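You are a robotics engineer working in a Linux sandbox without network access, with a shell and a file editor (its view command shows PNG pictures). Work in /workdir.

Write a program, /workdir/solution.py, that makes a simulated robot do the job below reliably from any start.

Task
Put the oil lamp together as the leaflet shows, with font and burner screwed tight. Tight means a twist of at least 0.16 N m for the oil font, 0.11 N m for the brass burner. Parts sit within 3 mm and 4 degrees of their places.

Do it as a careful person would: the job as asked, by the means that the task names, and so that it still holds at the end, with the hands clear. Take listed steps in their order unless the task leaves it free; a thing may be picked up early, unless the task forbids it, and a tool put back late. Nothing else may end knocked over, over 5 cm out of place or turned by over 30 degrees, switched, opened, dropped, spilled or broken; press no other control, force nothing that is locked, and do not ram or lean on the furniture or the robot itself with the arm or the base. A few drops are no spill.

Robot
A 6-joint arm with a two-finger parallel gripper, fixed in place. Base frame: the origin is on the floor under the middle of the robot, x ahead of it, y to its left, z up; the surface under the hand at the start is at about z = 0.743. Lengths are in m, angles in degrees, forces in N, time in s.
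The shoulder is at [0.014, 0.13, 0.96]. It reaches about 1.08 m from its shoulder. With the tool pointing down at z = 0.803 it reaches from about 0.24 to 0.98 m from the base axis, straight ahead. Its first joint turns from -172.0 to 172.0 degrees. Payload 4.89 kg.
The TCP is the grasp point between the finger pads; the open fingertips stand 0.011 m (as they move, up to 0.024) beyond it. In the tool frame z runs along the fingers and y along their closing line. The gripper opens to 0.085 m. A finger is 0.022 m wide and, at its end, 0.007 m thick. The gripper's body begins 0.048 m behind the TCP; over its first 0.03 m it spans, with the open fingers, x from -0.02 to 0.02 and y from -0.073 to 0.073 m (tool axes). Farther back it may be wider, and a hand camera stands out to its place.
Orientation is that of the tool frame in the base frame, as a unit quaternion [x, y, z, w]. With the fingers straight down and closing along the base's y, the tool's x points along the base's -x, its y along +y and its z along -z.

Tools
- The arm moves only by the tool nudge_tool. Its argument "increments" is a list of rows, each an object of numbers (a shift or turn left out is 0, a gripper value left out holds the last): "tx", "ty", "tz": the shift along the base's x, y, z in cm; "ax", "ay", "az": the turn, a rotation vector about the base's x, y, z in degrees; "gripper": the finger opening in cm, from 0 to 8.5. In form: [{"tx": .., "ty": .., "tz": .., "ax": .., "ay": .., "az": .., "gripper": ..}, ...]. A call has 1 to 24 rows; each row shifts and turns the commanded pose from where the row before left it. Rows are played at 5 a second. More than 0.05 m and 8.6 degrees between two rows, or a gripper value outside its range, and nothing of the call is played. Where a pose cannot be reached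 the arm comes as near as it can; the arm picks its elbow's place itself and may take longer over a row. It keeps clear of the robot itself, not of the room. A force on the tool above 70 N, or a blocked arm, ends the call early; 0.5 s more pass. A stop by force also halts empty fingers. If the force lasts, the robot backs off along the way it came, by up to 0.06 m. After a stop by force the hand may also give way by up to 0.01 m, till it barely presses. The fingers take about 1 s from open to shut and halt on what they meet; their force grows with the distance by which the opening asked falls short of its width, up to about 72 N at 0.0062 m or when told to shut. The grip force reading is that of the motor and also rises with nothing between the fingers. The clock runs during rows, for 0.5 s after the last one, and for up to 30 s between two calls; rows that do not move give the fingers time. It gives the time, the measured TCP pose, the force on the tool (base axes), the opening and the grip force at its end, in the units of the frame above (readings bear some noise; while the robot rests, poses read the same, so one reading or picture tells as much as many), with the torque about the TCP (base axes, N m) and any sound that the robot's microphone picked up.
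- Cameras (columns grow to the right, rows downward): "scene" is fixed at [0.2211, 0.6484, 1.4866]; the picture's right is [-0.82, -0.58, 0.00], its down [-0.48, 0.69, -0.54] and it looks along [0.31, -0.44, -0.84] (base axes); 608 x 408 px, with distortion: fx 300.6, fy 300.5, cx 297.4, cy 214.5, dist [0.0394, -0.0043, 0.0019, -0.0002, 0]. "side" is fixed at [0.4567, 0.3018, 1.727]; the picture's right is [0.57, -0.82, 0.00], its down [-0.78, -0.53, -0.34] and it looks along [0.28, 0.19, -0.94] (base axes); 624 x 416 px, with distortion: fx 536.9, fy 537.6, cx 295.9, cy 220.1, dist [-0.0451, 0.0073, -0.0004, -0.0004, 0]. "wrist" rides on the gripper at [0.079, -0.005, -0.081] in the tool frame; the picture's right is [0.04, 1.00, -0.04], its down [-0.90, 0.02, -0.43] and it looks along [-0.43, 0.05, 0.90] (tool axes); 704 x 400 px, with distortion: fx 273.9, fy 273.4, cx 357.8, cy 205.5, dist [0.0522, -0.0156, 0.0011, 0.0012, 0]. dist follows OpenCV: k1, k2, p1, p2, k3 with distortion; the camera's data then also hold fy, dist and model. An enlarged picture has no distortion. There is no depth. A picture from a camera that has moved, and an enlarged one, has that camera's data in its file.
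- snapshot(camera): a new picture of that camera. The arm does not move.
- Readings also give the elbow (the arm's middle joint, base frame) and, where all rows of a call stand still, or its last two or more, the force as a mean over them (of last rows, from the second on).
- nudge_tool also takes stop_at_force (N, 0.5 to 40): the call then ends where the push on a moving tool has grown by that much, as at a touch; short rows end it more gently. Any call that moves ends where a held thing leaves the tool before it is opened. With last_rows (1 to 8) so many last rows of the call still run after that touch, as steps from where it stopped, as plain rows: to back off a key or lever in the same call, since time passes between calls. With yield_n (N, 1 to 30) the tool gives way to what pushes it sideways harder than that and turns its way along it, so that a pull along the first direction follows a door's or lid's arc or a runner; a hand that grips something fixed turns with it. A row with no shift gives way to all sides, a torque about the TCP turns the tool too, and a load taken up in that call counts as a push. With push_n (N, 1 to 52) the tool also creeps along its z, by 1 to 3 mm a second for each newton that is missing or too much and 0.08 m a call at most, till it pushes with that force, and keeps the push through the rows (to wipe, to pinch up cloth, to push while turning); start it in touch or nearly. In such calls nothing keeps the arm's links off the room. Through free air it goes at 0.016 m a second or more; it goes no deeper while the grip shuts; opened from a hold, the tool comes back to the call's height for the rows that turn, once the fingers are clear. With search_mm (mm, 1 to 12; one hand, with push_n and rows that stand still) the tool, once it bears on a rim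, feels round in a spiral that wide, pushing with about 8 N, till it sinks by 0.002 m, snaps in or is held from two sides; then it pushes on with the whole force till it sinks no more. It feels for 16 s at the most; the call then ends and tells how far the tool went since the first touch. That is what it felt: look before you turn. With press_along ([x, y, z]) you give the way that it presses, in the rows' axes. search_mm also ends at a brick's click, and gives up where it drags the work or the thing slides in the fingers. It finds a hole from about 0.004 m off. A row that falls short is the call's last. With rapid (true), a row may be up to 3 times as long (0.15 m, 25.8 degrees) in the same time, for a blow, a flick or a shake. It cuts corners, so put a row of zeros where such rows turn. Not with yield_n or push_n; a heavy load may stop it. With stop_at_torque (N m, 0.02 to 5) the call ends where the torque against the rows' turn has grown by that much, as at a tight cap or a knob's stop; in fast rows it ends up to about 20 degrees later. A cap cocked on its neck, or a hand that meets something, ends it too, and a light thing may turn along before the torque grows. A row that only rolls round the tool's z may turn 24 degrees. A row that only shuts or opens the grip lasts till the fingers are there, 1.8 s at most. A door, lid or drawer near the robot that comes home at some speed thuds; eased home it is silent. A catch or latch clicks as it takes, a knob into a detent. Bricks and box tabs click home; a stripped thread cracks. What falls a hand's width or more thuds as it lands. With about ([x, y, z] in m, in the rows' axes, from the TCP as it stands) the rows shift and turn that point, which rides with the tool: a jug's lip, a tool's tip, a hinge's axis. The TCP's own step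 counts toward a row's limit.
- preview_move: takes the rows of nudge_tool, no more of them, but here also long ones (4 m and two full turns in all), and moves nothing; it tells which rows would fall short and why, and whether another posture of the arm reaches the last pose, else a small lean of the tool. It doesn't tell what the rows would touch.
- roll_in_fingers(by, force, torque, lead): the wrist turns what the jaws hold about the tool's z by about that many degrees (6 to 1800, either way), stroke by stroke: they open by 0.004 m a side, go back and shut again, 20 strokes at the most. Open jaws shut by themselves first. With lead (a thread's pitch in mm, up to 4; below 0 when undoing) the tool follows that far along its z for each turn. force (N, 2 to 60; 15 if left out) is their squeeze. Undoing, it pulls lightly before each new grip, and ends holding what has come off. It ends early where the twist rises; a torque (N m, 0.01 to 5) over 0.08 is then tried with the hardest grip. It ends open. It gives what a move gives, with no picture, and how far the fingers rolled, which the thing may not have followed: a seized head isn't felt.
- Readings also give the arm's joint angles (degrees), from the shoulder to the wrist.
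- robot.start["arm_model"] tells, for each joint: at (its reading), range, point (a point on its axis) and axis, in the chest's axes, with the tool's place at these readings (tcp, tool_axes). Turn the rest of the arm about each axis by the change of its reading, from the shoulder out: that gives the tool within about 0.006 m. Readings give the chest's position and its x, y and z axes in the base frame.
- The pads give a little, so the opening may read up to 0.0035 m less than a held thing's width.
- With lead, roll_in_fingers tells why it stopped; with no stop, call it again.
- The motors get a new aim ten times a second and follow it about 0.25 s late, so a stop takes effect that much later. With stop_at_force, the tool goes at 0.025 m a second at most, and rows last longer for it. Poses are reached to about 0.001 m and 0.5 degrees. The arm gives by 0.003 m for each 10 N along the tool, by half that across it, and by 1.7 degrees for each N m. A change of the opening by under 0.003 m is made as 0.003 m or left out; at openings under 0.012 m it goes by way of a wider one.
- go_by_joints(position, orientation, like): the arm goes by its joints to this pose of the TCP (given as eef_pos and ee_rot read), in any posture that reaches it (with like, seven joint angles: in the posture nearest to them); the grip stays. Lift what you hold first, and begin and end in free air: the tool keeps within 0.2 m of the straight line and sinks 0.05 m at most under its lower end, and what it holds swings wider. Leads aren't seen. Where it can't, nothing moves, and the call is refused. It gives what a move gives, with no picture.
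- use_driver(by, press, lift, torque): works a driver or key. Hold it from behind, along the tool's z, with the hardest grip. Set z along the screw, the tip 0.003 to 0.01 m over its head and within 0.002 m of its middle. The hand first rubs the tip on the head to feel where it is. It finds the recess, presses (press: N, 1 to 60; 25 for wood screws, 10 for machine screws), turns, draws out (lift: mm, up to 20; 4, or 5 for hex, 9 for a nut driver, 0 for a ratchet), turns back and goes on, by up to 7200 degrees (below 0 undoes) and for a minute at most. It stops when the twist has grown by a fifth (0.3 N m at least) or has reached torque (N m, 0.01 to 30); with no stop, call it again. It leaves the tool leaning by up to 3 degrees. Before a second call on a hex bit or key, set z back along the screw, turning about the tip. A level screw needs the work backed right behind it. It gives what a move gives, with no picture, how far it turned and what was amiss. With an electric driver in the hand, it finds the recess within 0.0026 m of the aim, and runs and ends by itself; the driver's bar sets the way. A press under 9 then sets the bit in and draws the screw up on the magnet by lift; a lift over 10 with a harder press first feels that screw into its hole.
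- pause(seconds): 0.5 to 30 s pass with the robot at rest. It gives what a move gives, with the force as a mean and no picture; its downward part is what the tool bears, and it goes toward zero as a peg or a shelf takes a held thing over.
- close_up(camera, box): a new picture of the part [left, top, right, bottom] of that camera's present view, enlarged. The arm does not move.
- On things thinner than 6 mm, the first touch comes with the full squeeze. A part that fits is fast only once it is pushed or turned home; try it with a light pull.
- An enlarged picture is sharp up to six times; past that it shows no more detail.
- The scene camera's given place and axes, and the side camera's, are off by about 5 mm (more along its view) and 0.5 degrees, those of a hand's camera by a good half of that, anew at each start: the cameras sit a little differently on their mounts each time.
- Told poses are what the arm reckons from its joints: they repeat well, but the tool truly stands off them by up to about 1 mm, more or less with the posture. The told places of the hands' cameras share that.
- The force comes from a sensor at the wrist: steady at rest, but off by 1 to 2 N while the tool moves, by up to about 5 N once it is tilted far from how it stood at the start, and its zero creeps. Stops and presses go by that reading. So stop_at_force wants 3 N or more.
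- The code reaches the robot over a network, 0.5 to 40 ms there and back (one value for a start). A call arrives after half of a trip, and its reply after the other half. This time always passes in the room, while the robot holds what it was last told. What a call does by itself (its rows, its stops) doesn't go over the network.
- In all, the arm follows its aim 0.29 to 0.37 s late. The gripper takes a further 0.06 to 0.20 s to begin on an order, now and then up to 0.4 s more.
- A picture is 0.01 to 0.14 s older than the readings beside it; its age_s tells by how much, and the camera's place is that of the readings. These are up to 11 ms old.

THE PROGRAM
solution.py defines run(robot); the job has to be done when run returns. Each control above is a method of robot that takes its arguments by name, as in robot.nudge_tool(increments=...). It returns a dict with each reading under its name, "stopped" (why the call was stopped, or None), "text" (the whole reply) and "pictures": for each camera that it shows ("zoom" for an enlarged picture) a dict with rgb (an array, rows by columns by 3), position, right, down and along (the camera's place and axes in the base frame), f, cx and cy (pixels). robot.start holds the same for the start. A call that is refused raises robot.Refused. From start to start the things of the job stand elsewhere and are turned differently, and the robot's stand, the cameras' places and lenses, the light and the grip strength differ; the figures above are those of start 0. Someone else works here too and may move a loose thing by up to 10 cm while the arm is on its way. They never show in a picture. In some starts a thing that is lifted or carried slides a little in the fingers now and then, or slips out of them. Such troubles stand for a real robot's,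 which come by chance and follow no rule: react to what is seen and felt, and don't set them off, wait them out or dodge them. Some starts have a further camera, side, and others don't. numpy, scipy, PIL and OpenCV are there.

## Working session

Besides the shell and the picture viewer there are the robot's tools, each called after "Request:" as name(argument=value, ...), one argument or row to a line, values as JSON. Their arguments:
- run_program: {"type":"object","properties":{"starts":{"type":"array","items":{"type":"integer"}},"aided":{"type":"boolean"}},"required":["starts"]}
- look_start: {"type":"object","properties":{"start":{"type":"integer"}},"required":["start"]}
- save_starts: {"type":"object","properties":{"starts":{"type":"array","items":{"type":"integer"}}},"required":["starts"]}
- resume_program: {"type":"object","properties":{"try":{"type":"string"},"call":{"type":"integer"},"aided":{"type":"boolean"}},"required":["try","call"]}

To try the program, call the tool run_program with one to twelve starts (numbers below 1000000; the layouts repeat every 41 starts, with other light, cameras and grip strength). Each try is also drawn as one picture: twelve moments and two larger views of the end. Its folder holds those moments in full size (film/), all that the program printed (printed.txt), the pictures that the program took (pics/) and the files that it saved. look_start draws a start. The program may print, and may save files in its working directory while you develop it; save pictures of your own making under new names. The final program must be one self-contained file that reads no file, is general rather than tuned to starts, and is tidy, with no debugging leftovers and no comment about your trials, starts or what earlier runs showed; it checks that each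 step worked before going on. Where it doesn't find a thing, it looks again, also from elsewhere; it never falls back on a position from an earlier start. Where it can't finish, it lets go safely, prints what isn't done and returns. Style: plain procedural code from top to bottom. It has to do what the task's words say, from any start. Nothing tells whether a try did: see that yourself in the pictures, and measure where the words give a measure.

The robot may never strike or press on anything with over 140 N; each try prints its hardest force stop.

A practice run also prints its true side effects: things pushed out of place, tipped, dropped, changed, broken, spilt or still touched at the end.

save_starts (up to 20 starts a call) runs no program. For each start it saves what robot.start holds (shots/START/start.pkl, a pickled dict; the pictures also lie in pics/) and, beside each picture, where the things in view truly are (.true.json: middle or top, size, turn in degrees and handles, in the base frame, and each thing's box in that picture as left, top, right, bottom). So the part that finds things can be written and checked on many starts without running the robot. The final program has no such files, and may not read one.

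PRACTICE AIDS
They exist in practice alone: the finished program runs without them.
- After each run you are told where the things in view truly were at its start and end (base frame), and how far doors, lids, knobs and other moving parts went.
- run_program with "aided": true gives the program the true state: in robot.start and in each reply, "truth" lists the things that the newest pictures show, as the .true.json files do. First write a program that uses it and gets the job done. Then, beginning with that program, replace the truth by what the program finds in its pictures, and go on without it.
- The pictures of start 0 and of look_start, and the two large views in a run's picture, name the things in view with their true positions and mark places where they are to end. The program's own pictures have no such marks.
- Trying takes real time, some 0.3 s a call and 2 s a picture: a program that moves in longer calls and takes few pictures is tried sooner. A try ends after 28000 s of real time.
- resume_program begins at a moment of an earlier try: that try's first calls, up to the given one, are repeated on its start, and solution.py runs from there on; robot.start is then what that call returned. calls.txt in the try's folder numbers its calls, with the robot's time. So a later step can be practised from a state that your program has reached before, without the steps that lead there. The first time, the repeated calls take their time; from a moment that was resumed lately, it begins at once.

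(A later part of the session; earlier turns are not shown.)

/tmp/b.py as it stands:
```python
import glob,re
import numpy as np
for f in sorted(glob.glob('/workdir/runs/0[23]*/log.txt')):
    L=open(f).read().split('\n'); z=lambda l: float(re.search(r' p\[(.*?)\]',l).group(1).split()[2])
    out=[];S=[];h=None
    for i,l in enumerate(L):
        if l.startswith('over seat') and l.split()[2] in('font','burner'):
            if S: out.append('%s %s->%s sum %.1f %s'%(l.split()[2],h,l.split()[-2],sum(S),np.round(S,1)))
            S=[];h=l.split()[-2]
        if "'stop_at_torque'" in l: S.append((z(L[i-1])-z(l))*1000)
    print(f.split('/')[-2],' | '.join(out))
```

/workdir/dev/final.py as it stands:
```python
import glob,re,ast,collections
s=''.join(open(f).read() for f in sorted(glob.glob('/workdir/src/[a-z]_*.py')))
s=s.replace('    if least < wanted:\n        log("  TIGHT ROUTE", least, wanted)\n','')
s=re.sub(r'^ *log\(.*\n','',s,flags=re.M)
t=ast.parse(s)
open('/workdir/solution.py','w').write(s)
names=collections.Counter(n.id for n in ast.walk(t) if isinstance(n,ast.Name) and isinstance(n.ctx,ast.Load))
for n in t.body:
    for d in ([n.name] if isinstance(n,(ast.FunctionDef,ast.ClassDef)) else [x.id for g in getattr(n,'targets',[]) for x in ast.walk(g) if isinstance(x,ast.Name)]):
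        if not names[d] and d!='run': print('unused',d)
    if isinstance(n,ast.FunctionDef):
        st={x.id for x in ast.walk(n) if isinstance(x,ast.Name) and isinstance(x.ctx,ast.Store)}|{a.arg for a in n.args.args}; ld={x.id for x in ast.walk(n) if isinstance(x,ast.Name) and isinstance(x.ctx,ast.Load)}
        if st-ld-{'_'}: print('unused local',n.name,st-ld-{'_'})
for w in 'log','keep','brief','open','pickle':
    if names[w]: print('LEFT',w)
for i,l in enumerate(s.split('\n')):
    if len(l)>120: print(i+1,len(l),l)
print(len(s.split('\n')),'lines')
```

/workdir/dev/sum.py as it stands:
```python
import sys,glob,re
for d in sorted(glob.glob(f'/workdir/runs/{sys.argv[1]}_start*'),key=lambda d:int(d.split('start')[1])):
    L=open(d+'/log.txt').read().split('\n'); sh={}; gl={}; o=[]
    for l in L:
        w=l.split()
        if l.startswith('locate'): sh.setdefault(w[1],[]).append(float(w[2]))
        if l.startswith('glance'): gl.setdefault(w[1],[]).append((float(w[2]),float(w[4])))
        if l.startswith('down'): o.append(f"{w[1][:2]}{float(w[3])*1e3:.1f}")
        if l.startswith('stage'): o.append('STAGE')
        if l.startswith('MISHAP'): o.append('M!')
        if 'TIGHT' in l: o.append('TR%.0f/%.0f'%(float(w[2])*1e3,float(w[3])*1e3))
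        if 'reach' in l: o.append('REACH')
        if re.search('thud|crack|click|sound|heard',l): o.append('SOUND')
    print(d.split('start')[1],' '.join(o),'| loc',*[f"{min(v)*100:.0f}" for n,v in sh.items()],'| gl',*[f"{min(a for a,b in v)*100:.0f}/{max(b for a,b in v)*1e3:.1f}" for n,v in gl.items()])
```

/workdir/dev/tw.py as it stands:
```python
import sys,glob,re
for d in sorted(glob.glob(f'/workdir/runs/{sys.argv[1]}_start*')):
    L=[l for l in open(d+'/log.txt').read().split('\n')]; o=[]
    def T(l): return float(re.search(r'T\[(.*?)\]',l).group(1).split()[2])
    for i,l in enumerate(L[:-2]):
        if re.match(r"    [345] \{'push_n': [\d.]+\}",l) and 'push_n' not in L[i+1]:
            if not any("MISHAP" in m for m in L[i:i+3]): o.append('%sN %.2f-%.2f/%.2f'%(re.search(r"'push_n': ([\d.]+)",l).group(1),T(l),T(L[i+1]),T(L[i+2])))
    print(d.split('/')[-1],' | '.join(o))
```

Request:
run_program(
  starts=[99861,428733,658204,658799,647151,248921,356469,43038],
)

```text
start 99861: the program ran to its end; ended at 813 s after 315 calls; force stops 0; side effects: none; picture: runs/034_start99861/film.png
truly, at the start (base frame, m): lamp foot middle [0.452, 0.457, 0.762], turned -157.0 degrees; copper flame dome middle [0.586, 0.432, 0.751], turned 28.0 degrees; glass chimney middle [0.814, 0.525, 0.754], turned 125.0 degrees; tulip shade middle [0.505, 0.709, 0.775], turned 156.0 degrees; oil font middle [0.39, 0.655, 0.771], turned -26.0 degrees; brass burner middle [0.515, 0.35, 0.769], turned 114.0 degrees; small blue t-shirt middle [0.998, 0.223, 0.764], its own corners (two of the hem, then the upper outer ends) [[1.049, 0.162, 0.734], [0.999, 0.215, 0.734], [1.049, 0.321, 0.734], [0.968, 0.133, 0.734]], the middle of its top edge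 [0.967, 0.304, 0.737], 21% lying open
truly, at the end (base frame, m): lamp foot middle [0.485, 0.485, 0.762], turned -159.0 degrees; copper flame dome middle [0.485, 0.485, 0.86], turned 36.0 degrees; glass chimney middle [0.485, 0.486, 0.908], turned 143.0 degrees; tulip shade middle [0.485, 0.484, 0.885], turned 142.0 degrees; oil font middle [0.485, 0.485, 0.804], turned -162.0 degrees; brass burner middle [0.485, 0.482, 0.836], turned 3.0 degrees; lamp parts board middle [0.545, 0.503, 0.752], turned -57.0 degrees
The lamp is put together.

start 428733: the program ran to its end; ended at 994 s after 393 calls; force stops 0; side effects: none; picture: runs/034_start428733/film.png
truly, at the start (base frame, m): lamp foot middle [0.668, 0.389, 0.766], turned 84.0 degrees; copper flame dome middle [0.949, 0.436, 0.754], turned 15.0 degrees; glass chimney middle [0.847, 0.393, 0.804], turned -48.0 degrees; tulip shade middle [0.723, 0.525, 0.78], turned -121.0 degrees; oil font middle [0.535, 0.563, 0.775], turned -108.0 degrees; brass burner middle [0.828, 0.265, 0.773], turned 163.0 degrees
truly, at the end (base frame, m): lamp foot middle [0.728, 0.409, 0.766], turned 68.0 degrees; copper flame dome middle [0.729, 0.409, 0.868], turned -14.0 degrees; glass chimney middle [0.729, 0.41, 0.918], turned -48.0 degrees; tulip shade middle [0.729, 0.408, 0.894], turned -129.0 degrees; oil font middle [0.728, 0.409, 0.81], turned -38.0 degrees; brass burner middle [0.726, 0.409, 0.844], turned -96.0 degrees; lamp parts board middle [0.751, 0.469, 0.755], turned -42.0 degrees
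truly, parts that move: brown gift box left front ear turns from 90 (shut) to 0 (open) degrees: -0 at the start, -0 to -0 on the way, -0 at the end; brown gift box front wall turns from 90 (shut) to 0 (open) degrees: -0 at the start, -0 to -0 on the way, -0 at the end; brown gift box right front ear turns from 90 (shut) to 0 (open) degrees: -0 at the start, -0 to -0 on the way, -0 at the end
Stopped, since the move was stopped in row 3: the held thing left the tool
Stopped, since the move was stopped in row 6: the held thing left the tool
The lamp is put together.

start 658204: the program ran to its end; ended at 662 s after 268 calls; force stops 0; side effects: none; picture: runs/034_start658204/film.png
truly, at the start (base frame, m): lamp foot middle [0.66, 0.315, 0.762], turned -48.0 degrees; copper flame dome middle [0.562, 0.282, 0.748], turned 179.0 degrees; glass chimney middle [0.868, 0.264, 0.8], turned 153.0 degrees; tulip shade middle [0.665, 0.543, 0.777], turned -66.0 degrees; oil font middle [0.493, 0.462, 0.772], turned -63.0 degrees; brass burner middle [0.762, 0.233, 0.77], turned 152.0 degrees
truly, at the end (base frame, m): lamp foot middle [0.66, 0.316, 0.762], turned -56.0 degrees; copper flame dome middle [0.66, 0.316, 0.865], turned 162.0 degrees; glass chimney middle [0.66, 0.316, 0.915], turned 153.0 degrees; tulip shade middle [0.66, 0.316, 0.891], turned -86.0 degrees; oil font middle [0.66, 0.316, 0.807], turned -18.0 degrees; brass burner middle [0.658, 0.318, 0.84], turned -130.0 degrees; lamp parts board middle [0.694, 0.324, 0.752], turned -61.0 degrees
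The lamp is put together.

start 658799: the program ran to its end; ended at 1090 s after 399 calls; force stops 0; side effects: none; picture: runs/034_start658799/film.png
truly, at the start (base frame, m): lamp foot middle [0.431, 0.437, 0.763], turned -117.0 degrees; copper flame dome middle [0.641, 0.346, 0.752], turned 179.0 degrees; glass chimney middle [0.719, 0.581, 0.793], turned -156.0 degrees; tulip shade middle [0.367, 0.689, 0.777], turned -71.0 degrees; oil font middle [0.278, 0.564, 0.773], turned 117.0 degrees; brass burner middle [0.578, 0.367, 0.771], turned -76.0 degrees
truly, at the end (base frame, m): lamp foot middle [0.365, 0.412, 0.756], turned -128.0 degrees; copper flame dome middle [0.365, 0.412, 0.855], turned -167.0 degrees; glass chimney middle [0.366, 0.412, 0.903], turned -157.0 degrees; tulip shade middle [0.365, 0.411, 0.88], turned -110.0 degrees; oil font middle [0.365, 0.412, 0.799], turned -61.0 degrees; brass burner middle [0.367, 0.414, 0.831], turned 138.0 degrees; lamp parts board middle [0.513, 0.54, 0.753], turned -34.0 degrees
truly, parts that move: brown gift box right front ear turns from 90 (shut) to 0 (open) degrees: -0 at the start, -0 to -0 on the way, -0 at the end; brown gift box right inner wall turns from 90 (shut) to 0 (open) degrees: 0 at the start, 0 to 0 on the way, 0 at the end
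Stopped, since the foot is not where it was
Stopped, since the burner did not stay on the font
The lamp is put together.

start 647151: the program ran to its end; ended at 993 s after 384 calls; force stops 0; side effects: none; picture: runs/034_start647151/film.png
truly, at the start (base frame, m): lamp foot middle [0.82, 0.429, 0.778], turned -61.0 degrees; copper flame dome middle [0.934, 0.335, 0.766], turned 81.0 degrees; glass chimney middle [0.877, 0.235, 0.815], turned -49.0 degrees; tulip shade middle [0.778, 0.627, 0.792], turned 31.0 degrees; oil font middle [0.642, 0.507, 0.787], turned -180.0 degrees; brass burner middle [0.853, 0.346, 0.776], turned 9.0 degrees
truly, at the end (base frame, m): lamp foot middle [0.8, 0.434, 0.778], turned -67.0 degrees; copper flame dome middle [0.801, 0.434, 0.879], turned 60.0 degrees; glass chimney middle [0.8, 0.434, 0.929], turned -29.0 degrees; tulip shade middle [0.8, 0.434, 0.905], turned 61.0 degrees; oil font middle [0.8, 0.434, 0.822], turned -50.0 degrees; brass burner middle [0.803, 0.434, 0.855], turned 78.0 degrees; lamp parts board middle [0.814, 0.433, 0.767], turned -54.0 degrees; oil lamp leaflet middle [0.979, 0.679, 0.88], turned -53.0 degrees
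Stopped, since the font is not where it was
Stopped, since the move was stopped in row 5: the held thing left the tool
The lamp is put together.

start 248921: the program ran to its end; ended at 640 s after 250 calls; force stops 0; side effects: none; picture: runs/034_start248921/film.png
truly, at the start (base frame, m): lamp foot middle [0.605, 0.261, 0.765], turned 77.0 degrees; copper flame dome middle [0.751, 0.037, 0.753], turned -79.0 degrees; glass chimney middle [0.768, 0.156, 0.804], turned 114.0 degrees; tulip shade middle [0.678, 0.469, 0.78], turned -61.0 degrees; oil font middle [0.539, 0.437, 0.775], turned -50.0 degrees; brass burner middle [0.693, 0.052, 0.773], turned 104.0 degrees; lamp parts board middle [0.696, 0.286, 0.754], turned -61.0 degrees
truly, at the end (base frame, m): lamp foot middle [0.605, 0.261, 0.765], turned 77.0 degrees; copper flame dome middle [0.604, 0.261, 0.87], turned -59.0 degrees; glass chimney middle [0.605, 0.261, 0.921], turned 133.0 degrees; tulip shade middle [0.605, 0.261, 0.897], turned -80.0 degrees; oil font middle [0.605, 0.261, 0.811], turned 120.0 degrees; brass burner middle [0.602, 0.259, 0.845], turned -56.0 degrees; lamp parts board middle [0.696, 0.286, 0.754], turned -61.0 degrees
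The lamp is put together.

start 356469: the program ran to its end; ended at 695 s after 274 calls; force stops 0; side effects: none; picture: runs/034_start356469/film.png
truly, at the start (base frame, m): lamp foot middle [0.608, 0.42, 0.763], turned 38.0 degrees; copper flame dome middle [0.724, 0.224, 0.751], turned 163.0 degrees; glass chimney middle [0.717, 0.297, 0.801], turned 142.0 degrees; tulip shade middle [0.553, 0.649, 0.777], turned 48.0 degrees; oil font middle [0.501, 0.544, 0.772], turned -19.0 degrees; brass burner middle [0.622, 0.282, 0.77], turned 21.0 degrees
truly, at the end (base frame, m): lamp foot middle [0.608, 0.421, 0.763], turned 32.0 degrees; copper flame dome middle [0.608, 0.421, 0.867], turned 103.0 degrees; glass chimney middle [0.609, 0.421, 0.917], turned 152.0 degrees; tulip shade middle [0.608, 0.421, 0.893], turned 19.0 degrees; oil font middle [0.608, 0.421, 0.808], turned 164.0 degrees; brass burner middle [0.606, 0.423, 0.842], turned -132.0 degrees; lamp parts board middle [0.641, 0.429, 0.752], turned -54.0 degrees; oil lamp leaflet middle [0.81, 0.7, 0.864], turned -56.0 degrees
The lamp is put together.

start 43038: the program ran to its end; ended at 646 s after 259 calls; force stops 0; side effects: none; picture: runs/034_start43038/film.png
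truly, at the start (base frame, m): lamp foot middle [0.547, 0.508, 0.762], turned 138.0 degrees; copper flame dome middle [0.739, 0.294, 0.742], turned -22.0 degrees; glass chimney middle [0.575, 0.314, 0.8], turned 70.0 degrees; tulip shade middle [0.478, 0.701, 0.776], turned 147.0 degrees; oil font middle [0.395, 0.498, 0.771], turned 71.0 degrees; brass burner middle [0.496, 0.418, 0.769], turned -171.0 degrees
truly, at the end (base frame, m): lamp foot middle [0.547, 0.509, 0.762], turned 133.0 degrees; copper flame dome middle [0.547, 0.508, 0.866], turned 1.0 degrees; glass chimney middle [0.548, 0.509, 0.917], turned 89.0 degrees; tulip shade middle [0.547, 0.509, 0.893], turned 116.0 degrees; oil font middle [0.547, 0.509, 0.807], turned 91.0 degrees; brass burner middle [0.545, 0.51, 0.841], turned -122.0 degrees; lamp parts board middle [0.536, 0.532, 0.751], turned -46.0 degrees
The lamp is put together.
```

```bash
cd /workdir; python3 dev/sum.py 034; python3 dev/tw.py 034; python3 /tmp/b.py | grep ^034; grep -n "MISHAP" runs/034_start*/log.txt; grep -v "^    " runs/034_start658799/log.txt | cut -c1-200 | sed -n 18,90p
```

```text
43038 fo-0.0 bu1.3 do-5.4 ch0.2 sh-0.1 | loc 58 62 53 71 41 | gl 70/0.8 60/0.6 91/0.6 52/1.0 70/1.7
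99861 fo0.2 fo1.0 bu0.8 do-6.5 STAGE ch-5.3 ch13.1 sh2.6 | loc 49 56 56 67 42 51 | gl 63/0.7 72/0.4 59/0.8 90/1.3 46/6.4 69/2.1
248921 fo0.0 bu-0.5 do-4.6 ch-0.8 sh-0.6 | loc 46 59 54 29 37 | gl 66/0.8 57/1.3 89/1.3 52/0.6 61/1.5
356469 fo1.0 bu1.6 do-6.1 ch-0.4 sh-0.7 | loc 66 69 66 78 44 | gl 72/0.4 64/1.1 91/0.6 52/0.7 67/1.3
428733 M! fo0.6 fo-0.5 bu0.7 do-5.0 ch0.2 M! sh4.1 | loc 49 64 59 72 37 54 | gl 60/1.0 69/0.5 60/3.7 90/1.5 52/0.6 65/6.1
647151 fo1.2 M! fo-0.5 M! bu0.8 do-7.3 ch-0.9 sh-0.8 | loc 53 9 53 76 41 55 | gl 65/0.6 8/0.6 52/1.6 87/0.7 51/0.6 62/1.1
658204 fo0.3 bu0.6 do-5.1 ch0.5 sh0.1 | loc 62 61 64 63 43 | gl 67/0.6 57/0.5 89/0.8 53/1.3 67/2.9
658799 M! fo0.9 bu2.3 M! do-6.0 ch3.3 sh3.8 | loc 44 57 53 29 40 1 | gl 1/0.5 72/0.7 55/1.6 91/0.6 55/0.4 65/1.7
034_start248921 5.2N 0.36-0.01/0.00 | 4.0N 0.31-0.00/-0.01
034_start356469 5.8N 0.44-0.01/-0.02 | 6.1N 0.50-0.02/0.01
034_start428733 6.4N 0.38-0.02/0.01 | 6.1N 0.33-0.00/-0.02
034_start43038 5.8N 0.85--0.01/-0.01 | 5.8N 0.53--0.01/-0.02
034_start647151 5.8N 0.51-0.00/-0.02 | 6.1N 0.41-0.00/-0.01
034_start658204 7.3N 0.61--0.01/-0.03 | 5.2N 0.45-0.01/-0.01
034_start658799 6.1N 0.37-0.01/0.00 | 6.699999999999999N 0.27-0.01/-0.02
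034_start99861 5.8N 0.47--0.01/-0.03 | 5.5N 0.48--0.01/-0.02
034_start248921 font 4.1->0.2 sum 3.6 [1.2 1.3 1.1] | burner 4.1->0.7 sum 3.5 [1.  1.4 1.1]
034_start356469 font 4.9->-0.3 sum 5.6 [1.5 1.4 1.3 1.2 0.2] | burner 5.5->0.6 sum 5.1 [1.2 1.2 1.3 1.2 0.2]
034_start428733 font 3.6->-0.3 sum 4.2 [1.1 1.4 1.4 0.3] | burner 4.3->0.1 sum 3.8 [0.9 1.2 1.5 0.2]
034_start43038 font 4.0->-0.7 sum 4.4 [1.1 1.3 1.2 0.8] | burner 5.0->0.7 sum 2.8 [ 1.1  1.3  1.1 -0.7]
034_start647151 font 3.8->-0.3 sum 3.7 [1.4 1.1 1.1 0.1] | burner 4.1->0.8 sum 4.3 [1.3 1.4 1.5 0.1]
034_start658204 font 3.8->-0.1 sum 3.5 [1.  1.1 1.  0.4] | burner 4.4->0.0 sum 3.5 [ 1.4  1.1  1.1 -0.1]
034_start658799 font 4.8->-0.4 sum 4.3 [1.  1.2 1.  1.  0.1] | burner 5.7->0.5 sum 2.9 [ 0.9  1.   1.1  1.2 -1.3]
034_start99861 font 4.7->0.3 sum 5.0 [1.  1.4 1.2 1.4] | burner 4.8->0.2 sum 4.9 [1.5 1.1 1.  1.3]
runs/034_start428733/log.txt:60:MISHAP the move was stopped in row 3: the held thing left the tool k011
runs/034_start428733/log.txt:327:MISHAP the move was stopped in row 6: the held thing left the tool k048
runs/034_start647151/log.txt:80:MISHAP the font is not where it was k015
runs/034_start647151/log.txt:188:MISHAP the move was stopped in row 5: the held thing left the tool k032
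runs/034_start658799/log.txt:61:MISHAP the foot is not where it was k011
runs/034_start658799/log.txt:209:MISHAP the burner did not stay on the font k032
locate dome 0.71 [0.6412 0.3462 0.7535] tilt 0.1 moved 0.0064 3 k007
  candidate chimney 0.36 [0.7198 0.5791 0.7933] 0 0.37
locate chimney 0.4 [0.7193 0.5811 0.794 ] tilt 0.3 moved 0.0022 3 k008
plan foot 28 ('pitch 0 lean 7 roll -2', (np.float64(0.037478069540978896), np.float64(0.0534780695409789))) k009
glance foot 0.01 moved 0.0005 [-0.0012 -0.0078 -1.     -0.001   0.0005  0.0927] k010
MISHAP the foot is not where it was k011
locate foot 0.01 [0.4306 0.4372 0.7666] tilt 6.2 moved 0.0028 3 k012
  near foot 0.03 0.02 False
locate font 0.61 [0.2782 0.5645 0.7737] tilt 0.3 moved 0.0003 3 k013
locate burner 0.57 [0.5802 0.3679 0.7715] tilt 0.2 moved 0.0009 3 k014
locate dome 0.74 [0.6414 0.3465 0.7535] tilt 0.2 moved 0.0004 3 k015
locate chimney 0.46 [0.7193 0.5809 0.794 ] tilt 0.2 moved 0.0002 3 k016
locate shade 0.51 [0.3673 0.6895 0.7788] tilt 0.2 moved 0.0002 3 k017
survey k018
room [0.5119 0.5415 0.742 ] 55.80484771728465 [0.5103 0.8167 0.734 ] 0.22
  candidate foot 0.51 [0.3647 0.4092 0.757 ] 0 0.37
locate foot 0.55 [0.3652 0.4085 0.7579] tilt 0.2 moved 0.0013 3 k019
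over seat font [ 25.8 189.8] -28.9 0.3
plan font 34 ('pitch 0 lean 0 roll -1', (np.float64(0.035240572851965225), np.float64(0.051240572851965226))) k020
glance font 0.75 moved 0.0003 [-0.0019  0.0024 -1.      0.0001 -0.0004  0.1215] k021
glance font 0.72 moved 0.0007 [ 0.0133  0.0101 -0.9999 -0.0014 -0.0005  0.0762] k022
glance font 0.77 moved 0.0005 [ 0.0099  0.0103 -0.9999 -0.0011 -0.0005  0.0758] k023
down font 0 0.0009 [ 0.0005 -0.0007]
  rise font 0.0 0.0486
locate font 0.62 [0.3655 0.4082 0.8051] tilt 0.5 moved 0.0006 3 k024
over seat font [ 0.  -0.5] 4.8 0.5
locate font 0.67 [0.3648 0.4091 0.8004] tilt 0.4 moved 0.0049 3 k025
over seat font [ 0.  -0.4] -0.4 0.4
over seat burner [ 158.3 -174. ] -64.6 0.2
plan burner 32 ('pitch 0 lean 0 roll -4', (np.float64(0.049038469100882824), np.float64(0.06503846910088282))) k026
glance burner 0.7 moved 0.0004 [-0.0016 -0.0023 -1.     -0.0004 -0.0001  0.1139] k027
glance burner 0.59 moved 0.0007 [ 0.0016 -0.0034 -1.     -0.0006  0.0004  0.0698] k028
glance burner 0.55 moved 0.0008 [-0.0056 -0.0043 -1.     -0.0007  0.0005  0.0703] k029
glance burner 0.59 moved 0.0016 [ 0.0255 -0.0117 -0.9996 -0.0023  0.0009  0.0705] k030
down burner 0 0.0023 [0.0009 0.0007]
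  rise burner 0.0 0.0264
locate burner 0.53 [0.3647 0.4121 0.837 ] tilt 0.7 moved 0.0022 3 k031
over seat burner [1.9 2.7] 5.7 0.7
MISHAP the burner did not stay on the font k032
locate font 0.72 [0.3646 0.4121 0.8003] tilt 0.6 moved 0.0033 3 k033
over seat font [1.8 2.3] -0.5 0.6
locate foot 0.46 [0.3648 0.4118 0.7581] tilt 1.5 moved 0.0030 3 k034
locate foot 0.45 [0.3647 0.4119 0.7579] tilt 0.6 moved 0.0005 3 k035
locate font 0.74 [0.3647 0.4121 0.8003] tilt 0.2 moved 0.0006 3 k036
over seat font [0.2 0.3] -0.5 0.2
locate burner 0.55 [0.3649 0.4123 0.837 ] tilt 0.6 moved 0.0005 3 k037
locate dome 0.74 [0.6415 0.3465 0.7533] tilt 0.2 moved 0.0002 3 k038
locate chimney 0.47 [0.7194 0.5812 0.7939] tilt 0.2 moved 0.0003 3 k039
locate shade 0.52 [0.3672 0.6896 0.7784] tilt 0.2 moved 0.0004 3 k040
over seat burner [0.3 0. ] 5.7 0.6
locate burner 0.54 [0.365  0.4132 0.8321] tilt 1.6 moved 0.0051 3 k041
over seat burner [ 0.1 -0.5] 0.5 1.6
over seat dome [ 194.7 -234.8] -110.8 0.2
plan dome 30 ('pitch 0 lean 0 roll -2', (np.float64(0.030765579473937894), np.float64(0.04676557947393789))) k042
glance dome 0.91 moved 0.0005 [ 0.      0.0106 -0.9999 -0.0001 -0.      0.0743] k043
glance dome 0.92 moved 0.0006 [ 0.0003 -0.0012 -1.     -0.0003  0.0003  0.0294] k044
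glance dome 0.91 moved 0.0004 [ 0.0001  0.0017 -1.      0.0001  0.0002  0.0293] k045
down dome 0 -0.0060 [-0.0003  0.0007]
  rise dome 0.0035 -0.0007
locate dome 0.63 [0.3653 0.4129 0.8567] tilt 0.7 moved 0.0003 3 k046
over seat dome [ 0.3 -0.1] 0.0 0.7
over seat dome [ 0.3 -0.1] 0.0 0.7
over seat chimney [412.5 -83.6] -118.6 0.2
plan chimney 40 ('pitch 0 lean 0 roll -4', (np.float64(0.03412182450745839), np.float64(0.05012182450745839))) k047
glance chimney 0.55 moved 0.0003 [ 0.0017  0.0026 -1.     -0.0003 -0.0002  0.1575] k048
glance chimney 0.64 moved 0.0004 [-0.0014 -0.0021 -1.      0.0003  0.0005  0.1128] k049
glance chimney 0.66 moved 0.0003 [-0.0015 -0.0033 -1.      0.      0.0005  0.1128] k050
glance chimney 0.64 moved 0.0003 [-0.0027 -0.0021 -1.      0.0002  0.0004  0.1131] k051
down chimney 0 0.0033 [-0.      0.0004]
  rise chimney 0.0 0.0688
locate chimney 0.57 [0.3651 0.413  0.9044] tilt 0.3 moved 0.0032 3 k052
over seat chimney [0.2 0.1] -0.0 0.3
over seat chimney [0.2 0.1] -0.0 0.3
```

View /workdir/runs/034_start658799/film.png

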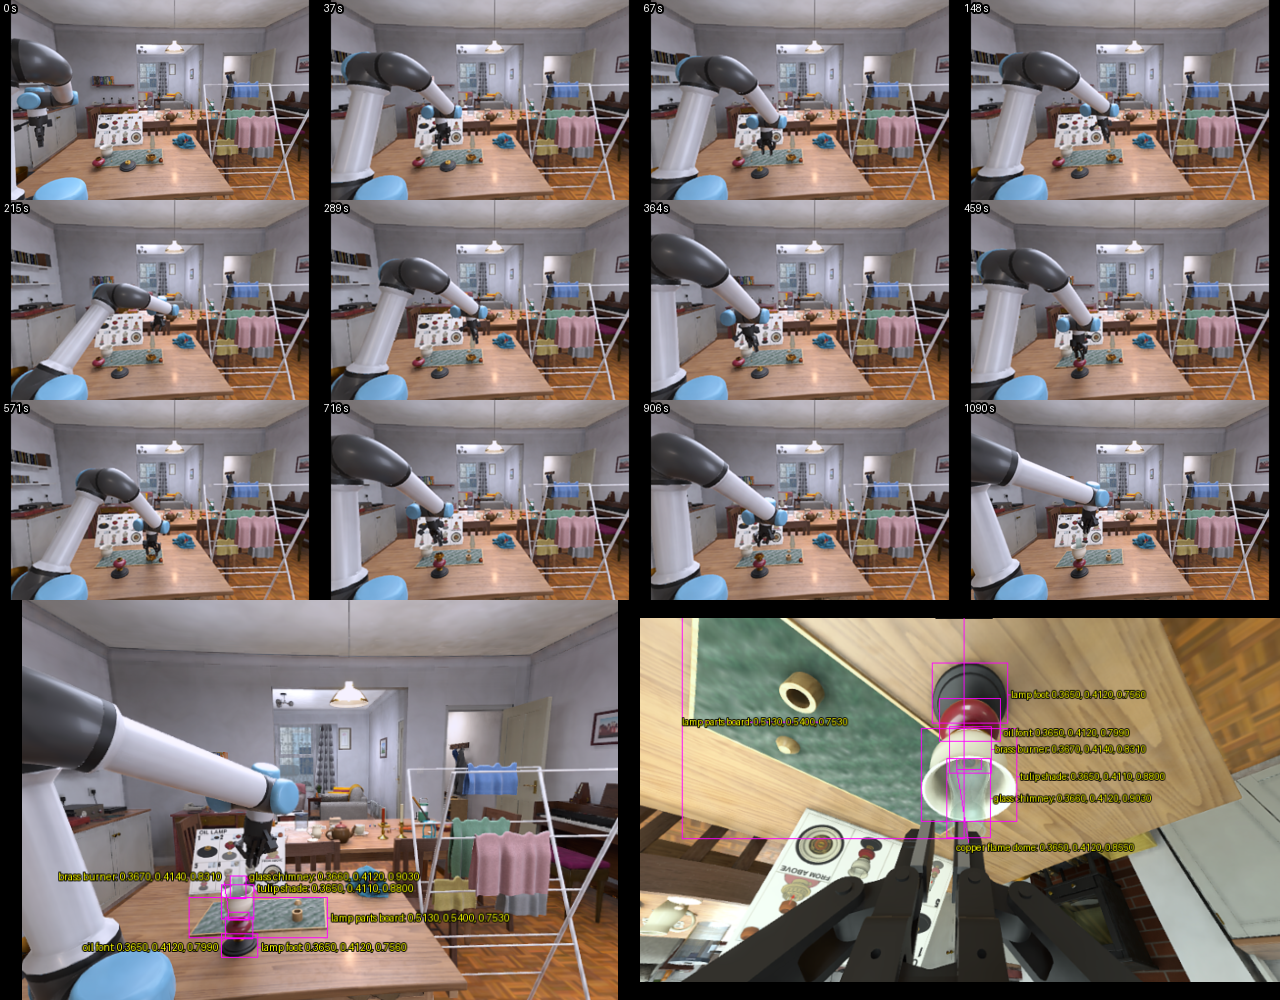

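```bash
cd /workdir; sed -n 196,209p runs/034_start658799/log.txt | cut -c1-230; awk '/k040/{f=1} f' runs/034_start658799/log.txt | cut -c1-170 | sed -n 1,50p; echo; grep -n -B8 -A14 "down chimney 0 0.0131" runs/034_start99861/log.txt | cut -c1-230
```

```text
    6 {'stop_at_force': 5} t590 c206 p[0.3639 0.408  0.8888] F[0. 0. 1.] T[ 0.   -0.02  0.03] w0.0472 g65.9 j6 0.9 
    24 {'stop_at_force': 5} t593 c206 p[0.3639 0.4079 0.8794] F[0.7 0.3 1. ] T[-0.04  0.05  0.02] w0.0472 g64.5 j6 0.9 stopped in row 12: the force on the tool changed by as much as was asked; the commanded pose now lies on the ro
glance burner 0.59 moved 0.0016 [ 0.0255 -0.0117 -0.9996 -0.0023  0.0009  0.0705] k030
down burner 0 0.0023 [0.0009 0.0007]
    5 {'push_n': 6, 'search_mm': 3, 'press_along': [0, 0, -1]} t604 c208 p[0.3647 0.4113 0.8786] F[ 3.6  0.6 -0.3] T[ 0.05 -0.09 -0.01] w0.0472 g64.0 j6 1.1 the tool went since the first touch: [0.0004, 0.0031, -0.0004] stopped in
  rise burner 0.0 0.0264
    2 {} t606 c208 p[0.3647 0.4113 0.8786] F[ 0.3 -0.3  1.1] T[0.04 0.03 0.  ] w0.0568 g0.0 j6 1.1 
    8 {} t608 c208 p[0.3624 0.4114 0.9238] F[1.  0.1 0. ] T[0.   0.1  0.02] w0.0568 g0.1 j6 1.3 
    8 {} t611 c209 p[0.3553 0.3984 0.9471] F[1.2 0.2 0.9] T[-0.06  0.15 -0.02] w0.0568 g0.1 j6 36.3 
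    10 {} t613 c209 p[0.3894 0.4227 0.9454] F[ 0.6 -0.5  0.2] T[ 0.08  0.07 -0.02] w0.0568 g0.0 j6 -9.7 
    11 {} t616 c209 p[0.3827 0.3794 0.9427] F[0.9 1.6 1.2] T[-0.3   0.13  0.05] w0.0568 g0.2 j6 -68.6 
locate burner 0.53 [0.3647 0.4121 0.837 ] tilt 0.7 moved 0.0022 3 k031
over seat burner [1.9 2.7] 5.7 0.7
MISHAP the burner did not stay on the font k032
locate shade 0.52 [0.3672 0.6896 0.7784] tilt 0.2 moved 0.0004 3 k040
over seat burner [0.3 0. ] 5.7 0.6
    2 {} t778 c287 p[0.3995 0.6419 0.9064] F[0.6 0.7 0.7] T[-0.14  0.04  0.07] w0.0628 g0.1 j6 -59.5 
    16 {} t782 c287 p[0.3638 0.4122 0.9229] F[ 0.8  0.1 -0.5] T[0.   0.11 0.  ] w0.0628 g0.0 j6 -159.9 
    12 {'stop_at_force': 8} t785 c287 p[0.3648 0.4121 0.8777] F[ 0.5 -0.1  1. ] T[0.   0.07 0.03] w0.0628 g0.1 j6 -159.9 
    2 {} t787 c287 p[0.3649 0.4114 0.8779] F[ 0.6 -0.6  0.3] T[0.04 0.07 0.02] w0.0484 g66.6 j6 -159.9 
    24 {'push_n': 4, 'stop_at_torque': 0.1} t792 c287 p[0.3649 0.4116 0.877 ] F[ 0.7 -0.3  3.2] T[-0.02  0.09  0.03] w0.0484 g66.7 j6 139.8 
    2 {} t794 c287 p[0.365  0.4114 0.8759] F[0.3 0.1 0.8] T[-0.02  0.02  0.02] w0.0632 g0.1 j6 139.9 
    18 {} t798 c287 p[0.365  0.4119 0.8789] F[ 0.4 -0.3  0.2] T[0.04 0.03 0.  ] w0.0632 g0.0 j6 -159.8 
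    3 {} t799 c287 p[0.3652 0.412  0.8763] F[ 0.6 -0.2  0.4] T[0.05 0.07 0.01] w0.0632 g0.0 j6 -159.8 
    2 {} t801 c287 p[0.3652 0.4116 0.8765] F[ 3.1 -1.7  0.2] T[-0.04  0.07  0.  ] w0.0488 g65.9 j6 -159.8 
    24 {'push_n': 4, 'stop_at_torque': 0.1} t807 c287 p[0.365  0.4118 0.8755] F[ 1.  -0.8  2.9] T[0.02 0.09 0.04] w0.0484 g65.4 j6 139.7 
    2 {} t808 c287 p[0.3648 0.4118 0.8744] F[0.4 0.  0.1] T[-0.02  0.04  0.02] w0.0632 g0.1 j6 139.8 
    18 {} t813 c288 p[0.3654 0.4122 0.8775] F[ 0.8 -0.3  0.3] T[0.03 0.11 0.  ] w0.0632 g0.1 j6 -159.8 
    3 {} t814 c288 p[0.3644 0.4128 0.8752] F[ 0.7 -0.1  0.2] T[0.03 0.11 0.  ] w0.0632 g0.0 j6 -159.6 
    3 {} t815 c288 p[0.3647 0.4114 0.8754] F[0.8 0.2 0.3] T[-0.01  0.09  0.02] w0.0632 g0.1 j6 -160.3 
    3 {} t817 c288 p[0.365  0.4121 0.8766] F[ 0.7 -0.3  0.2] T[ 0.07  0.07 -0.01] w0.0632 g0.1 j6 -160.2 
    2 {} t818 c288 p[0.3652 0.4117 0.8768] F[ 0.5 -0.1  0.2] T[-0.03  0.06  0.  ] w0.0480 g66.5 j6 -159.9 
    24 {'push_n': 4, 'stop_at_torque': 0.1} t824 c288 p[0.3649 0.412  0.8757] F[ 1.  -0.6  2.9] T[0.05 0.05 0.03] w0.0480 g65.5 j6 140.0 
    2 {} t826 c288 p[0.365  0.4121 0.8747] F[ 0.7 -0.2  0.4] T[0.01 0.1  0.01] w0.0636 g0.1 j6 140.1 
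    18 {} t830 c288 p[0.3653 0.4125 0.8775] F[0.9 0.3 0.2] T[-0.04  0.11  0.  ] w0.0636 g0.1 j6 -159.8 
    3 {} t831 c288 p[0.3648 0.412  0.8744] F[ 0.2 -0.7  0. ] T[0.09 0.01 0.02] w0.0636 g0.0 j6 -160.2 
    2 {} t833 c288 p[0.365  0.4115 0.8747] F[ 0.7 -0.9 -0.4] T[0.09 0.07 0.02] w0.0484 g66.0 j6 -160.2 
    24 {'push_n': 4, 'stop_at_torque': 0.1} t838 c288 p[0.365  0.4118 0.8735] F[ 0.8 -0.4  3.4] T[0.   0.05 0.02] w0.0484 g65.6 j6 140.0 
    2 {} t840 c288 p[0.3647 0.4116 0.8724] F[ 0.7 -0.3  0.3] T[0.06 0.09 0.04] w0.0628 g0.0 j6 139.9 
    18 {} t844 c288 p[0.3649 0.4121 0.8755] F[ 0.8 -0.2  0. ] T[0.03 0.08 0.01] w0.0628 g0.2 j6 -159.8 
    3 {} t846 c288 p[0.3649 0.4122 0.8733] F[ 0.7 -0.4  0.1] T[0.08 0.07 0.01] w0.0628 g0.0 j6 -160.2 
    2 {} t847 c288 p[0.365  0.4117 0.8736] F[ 1.4 -0.2  0. ] T[0.05 0.13 0.  ] w0.0484 g66.8 j6 -160.2 
    24 {'push_n': 4, 'stop_at_torque': 0.1} t849 c288 p[0.3652 0.4116 0.8749] F[ 0.1 -0.5  2.8] T[ 0.01  0.04 -0.11] w0.0476 g62.5 j6 -130.3 stopped in row 5: the torque 
    2 {} t850 c288 p[0.3652 0.4114 0.8735] F[ 0.9 -0.4  0. ] T[0.05 0.13 0.  ] w0.0632 g0.0 j6 -131.8 
    18 {} t854 c288 p[0.3654 0.4117 0.8765] F[ 0.8 -0.3  0. ] T[0.07 0.1  0.  ] w0.0632 g0.0 j6 -159.9 
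    3 {} t856 c288 p[0.3644 0.4124 0.8736] F[ 1.1 -0.3  0.7] T[0.04 0.12 0.01] w0.0632 g0.0 j6 -159.8 
    2 {} t858 c288 p[0.3651 0.4117 0.8739] F[ 0.7 -0.6  2.6] T[ 0.02  0.15 -0.01] w0.0472 g64.0 j6 -160.0 
    3 {'push_n': 4.0} t859 c288 p[0.3651 0.4117 0.8741] F[ 2.3 -3.2  5.1] T[0.07 0.11 0.13] w0.0472 g63.0 j6 -158.7 
    3 {'push_n': 4.3} t860 c288 p[0.365  0.4117 0.8741] F[ 2.4 -2.9  5.4] T[0.03 0.13 0.14] w0.0472 g63.0 j6 -157.3 
    3 {'push_n': 4.6} t862 c288 p[0.3651 0.4117 0.8741] F[ 0.  -1.1  5.2] T[-0.01  0.08  0.12] w0.0472 g62.2 j6 -156.0 
    3 {'push_n': 4.9} t863 c288 p[0.3651 0.4117 0.8741] F[ 1.2 -1.1  2.5] T[0.01 0.15 0.11] w0.0472 g62.7 j6 -154.4 
    3 {'push_n': 5.2} t864 c288 p[0.365  0.4117 0.8741] F[ 1.7 -3.2  5.5] T[0.06 0.05 0.14] w0.0472 g62.4 j6 -152.9 
    3 {'push_n': 5.5} t866 c288 p[0.3651 0.4117 0.8741] F[ 0.2 -1.   5.6] T[-0.01  0.12  0.16] w0.0472 g62.6 j6 -151.3 
    3 {'push_n': 5.8} t867 c288 p[0.3651 0.4117 0.8741] F[ 0.1 -1.9  5.5] T[0.12 0.08 0.16] w0.0472 g62.3 j6 -150.1 
    3 {'push_n': 6.1} t868 c288 p[0.3651 0.4117 0.8741] F[ 0.4 -1.2  5.3] T[0.03 0.13 0.16] w0.0472 g62.8 j6 -148.3 
    3 {'push_n': 6.4} t869 c288 p[0.3651 0.4117 0.8741] F[ 0.1 -2.3  7.9] T[0.13 0.17 0.17] w0.0472 g62.2 j6 -146.9 
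    3 {'push_n': 6.699999999999999} t871 c288 p[0.3651 0.4116 0.8742] F[ 0.4 -1.6  5.5] T[0.07 0.08 0.27] w0.0472 g61.8 j6 -145.4 
    2 {} t873 c288 p[0.3651 0.4116 0.8742] F[ 0.7 -0.7  0.4] T[0.1  0.08 0.01] w0.0636 g0.1 j6 -145.5 
    6 {} t875 c288 p[0.3642 0.4122 0.917 ] F[ 0.9 -0.5  0.2] T[ 0.06  0.1  -0.02] w0.0636 g0.0 j6 -144.9 
    24 {} t880 c288 p[0.3557 0.3982 0.9471] F[ 0.7 -0.3  0.1] T[0.03 0.1  0.02] w0.0636 g0.1 j6 28.6 
    3 {} t882 c288 p[0.3548 0.3976 0.9475] F[ 0.8 -0.5  0. ] T[0.08 0.08 0.01] w0.0636 g0.0 j6 36.4 
    10 {} t884 c288 p[0.3883 0.423  0.9457] F[ 0.5 -0.9  0. ] T[0.13 0.06 0.01] w0.0636 g0.0 j6 -10.1 
    11 {} t887 c288 p[0.3822 0.3793 0.9424] F[0.5 0.7 0.2] T[-0.09  0.05  0.04] w0.0636 g0.0 j6 -68.4 
locate burner 0.54 [0.365  0.4132 0.8321] tilt 1.6 moved 0.0051 3 k041

273-    24 {} t705 c206 p[0.5158 0.4553 0.9338] F[-2.5  0.4 -3.4] T[ 0.17 -0.4  -0.22] w0.0469 g83.0 j6 25.8 
274-    7 {} t707 c206 p[0.4785 0.4794 0.9335] F[-2.9  0.7 -3.4] T[ 0.13 -0.46 -0.25] w0.0469 g82.6 j6 -0.2 
275-glance chimney 0.5 moved 0.0013 [-0.7698 -0.0049 -0.6383  0.0288  0.0003  0.0366] k038
276-    3 {} t709 c207 p[0.4777 0.4798 0.9333] F[-3.   1.7 -2.9] T[ 0.   -0.42 -0.35] w0.0469 g83.0 j6 0.0 
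277-    3 {} t710 c207 p[0.4775 0.4814 0.933 ] F[-2.8  0.9 -3.5] T[ 0.11 -0.46 -0.26] w0.0469 g83.2 j6 0.1 
278-    3 {} t712 c207 p[0.4777 0.48   0.9336] F[-3.1  0.4 -3.8] T[ 0.17 -0.51 -0.25] w0.0469 g83.2 j6 0.0 
279-    5 {'stop_at_force': 5} t713 c207 p[0.4776 0.4801 0.9104] F[-2.9  1.5 -3. ] T[ 0.   -0.41 -0.32] w0.0469 g82.8 j6 0.0 stopped in row 5: the force on the tool changed by as much as was asked; the commanded pose now lies on t
280-glance chimney 0.63 moved 0.0009 [-0.7754 -0.0033 -0.6314  0.0292  0.0003  0.0366] k039
281:down chimney 0 0.0131 [-0.0001 -0.0004]
282-    5 {'push_n': 6, 'search_mm': 3, 'press_along': [0, 0, -1]} t722 c209 p[0.4764 0.4782 0.8975] F[-1.3  4.6 -3.4] T[ 0.28 -0.59 -0.27] w0.0469 g84.2 j6 -0.1 the tool went since the first touch: [-0.0009, -0.0018, 0.0006] stop
283-  rise chimney 0.0 0.0092
284-    2 {} t723 c209 p[0.4763 0.4785 0.8974] F[-3.6  0.5 -2.3] T[ 0.12 -0.5  -0.29] w0.0564 g0.0 j6 -0.1 
285-    8 {} t726 c209 p[0.4484 0.4554 0.9257] F[-3.1  1.2 -2.4] T[ 0.06 -0.43 -0.33] w0.0564 g0.0 j6 -0.4 
286-    12 {} t729 c209 p[0.4733 0.4843 1.0308] F[-2.5 -0.5 -0.6] T[ 0.07 -0.35  0.01] w0.0564 g0.0 j6 34.7 
287-    10 {} t731 c209 p[0.5024 0.505  1.0291] F[-1.2 -0.6  0.8] T[ 0.06 -0.17 -0.01] w0.0564 g0.2 j6 -12.8 
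288-    11 {} t734 c209 p[0.4863 0.4481 1.0255] F[-0.2 -0.2 -1.2] T[ 0.09  0.01 -0.06] w0.0564 g0.0 j6 -70.0 
289-locate chimney 0.45 [0.4851 0.4866 0.9095] tilt 0.3 moved 0.0032 3 k040
290-over seat chimney [0.  0.4] -0.1 0.3
291-over seat chimney [0.  0.4] -0.1 0.3
292-over seat shade [162.6 180.7] -118.4 0.2
293-plan shade 4 ('pitch 26 lean 26 roll 1', (0.004, 0.02)) k041
294-    2 {} t742 c215 p[0.4863 0.4481 1.0255] F[-0.1 -0.3 -1.2] T[ 0.09  0.02 -0.05] w0.0197 g0.1 j6 -70.0 
295-    16 {} t746 c215 p[0.5451 0.655  0.8595] F[0.3 0.  0. ] T[-0.02  0.05 -0.02] w0.0197 g0.0 j6 -0.9 
```

```bash
cd /workdir; grep -il "crack" runs/0[23]*/log.txt runs/0[23]*/calls.txt | head; python3 dev/final.py; python3 -c "import solution"; cp solution.py dev/final_035.py; cp -r src src_bak035; grep -n "#" solution.py | grep -v "# ---"; python3 - <<'E'
import glob,random
used={int(d.split('start')[1]) for d in glob.glob('/workdir/runs/*_start*')}|{int(d.split('/')[-1]) for d in glob.glob('/workdir/shots/*')}
random.seed(35); out=[];lay=set()
while len(out)<32:
    s=random.randrange(1000000)
    if s not in used and s%41 not in lay: out.append(s); lay.add(s%41)
for i in range(0,32,8): print(out[i:i+8],[s%41 for s in out[i:i+8]])
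E
```

```text
1428 lines
26:OVER_LOOSE_PARTS = 0.14  # height over the board that clears every loose part
27:STAND_OFF = 0.045  # length of the straight way into a grasp and out of it
28:LIFT = 0.035  # how far a part is raised before it is carried
29:HOVER = 0.005  # how far over the board a part may be let go
30:RELEASE = 0.009  # how far the fingers open to let go
31:SHUT = 0.0003  # opening below which the fingers hold nothing
32:SHORTFALL = 0.002  # how far over its place a part may touch down
33:LEVEL = 1.5  # how many degrees the foot may lean
35:# Half sections (radius, height) in mm at full size: out along the underside, up the outside, down the inside.
55:# The wooden rests that are built into the board, in mm from its middle.
57:# How far from an outline its edge is sought, in mm, round by round of a fit.
60:# How far a loose part may lean, with the ways that it lies most safely first.
63:# The share of a part's outline that must lie on edges in close-ups for the part to count as found.
65:# Bands to grip a part across: radius and height of the band's edge in mm, and the side of that edge the pads are on.
74:# What each part goes on, and heights over that in mm: where it sits, where it is let go and where it begins to enter.
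77:# How far over its seat a part may be, in mm, before it is screwed down and in the end.
80:# The twist in N m at which a part counts as tight: what the task asks, and a margin for the sensor.
82:STROKE_SINK = 0.0013  # how far one stroke of the wrist takes a part down its thread, at the most
1065:        # The pads stay a little short on the dome, which is so slim that they would reach past it to the table.
1177:    state["failed_grasps"].append(tool)  # it counts as failed till the fingers have the part
1280:            # The push grows with each small turn, so that the foot does not turn along on the felt.
1284:        # The next grip follows the part down its thread, so that the pads keep their full hold on it.
1393:        # Till the leaflet is seen, it counts as a wall all along the back of the board.
1398:    # A part that has not been seen may be in the hand's way, so it is sought again before the work goes on.
[575347, 351660, 786999, 138124, 783607, 357006, 907065, 161531] [35, 3, 4, 36, 15, 19, 22, 32]
[264396, 64813, 783694, 551292, 974336, 287427, 384430, 964111] [28, 33, 20, 6, 12, 17, 14, 37]
[613728, 975975, 786817, 381986, 101361, 756738, 519335, 392741] [40, 11, 27, 30, 9, 1, 29, 2]
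[766546, 520275, 340772, 82482, 164672, 172116, 604553, 136322] [10, 26, 21, 31, 16, 39, 8, 38]
```

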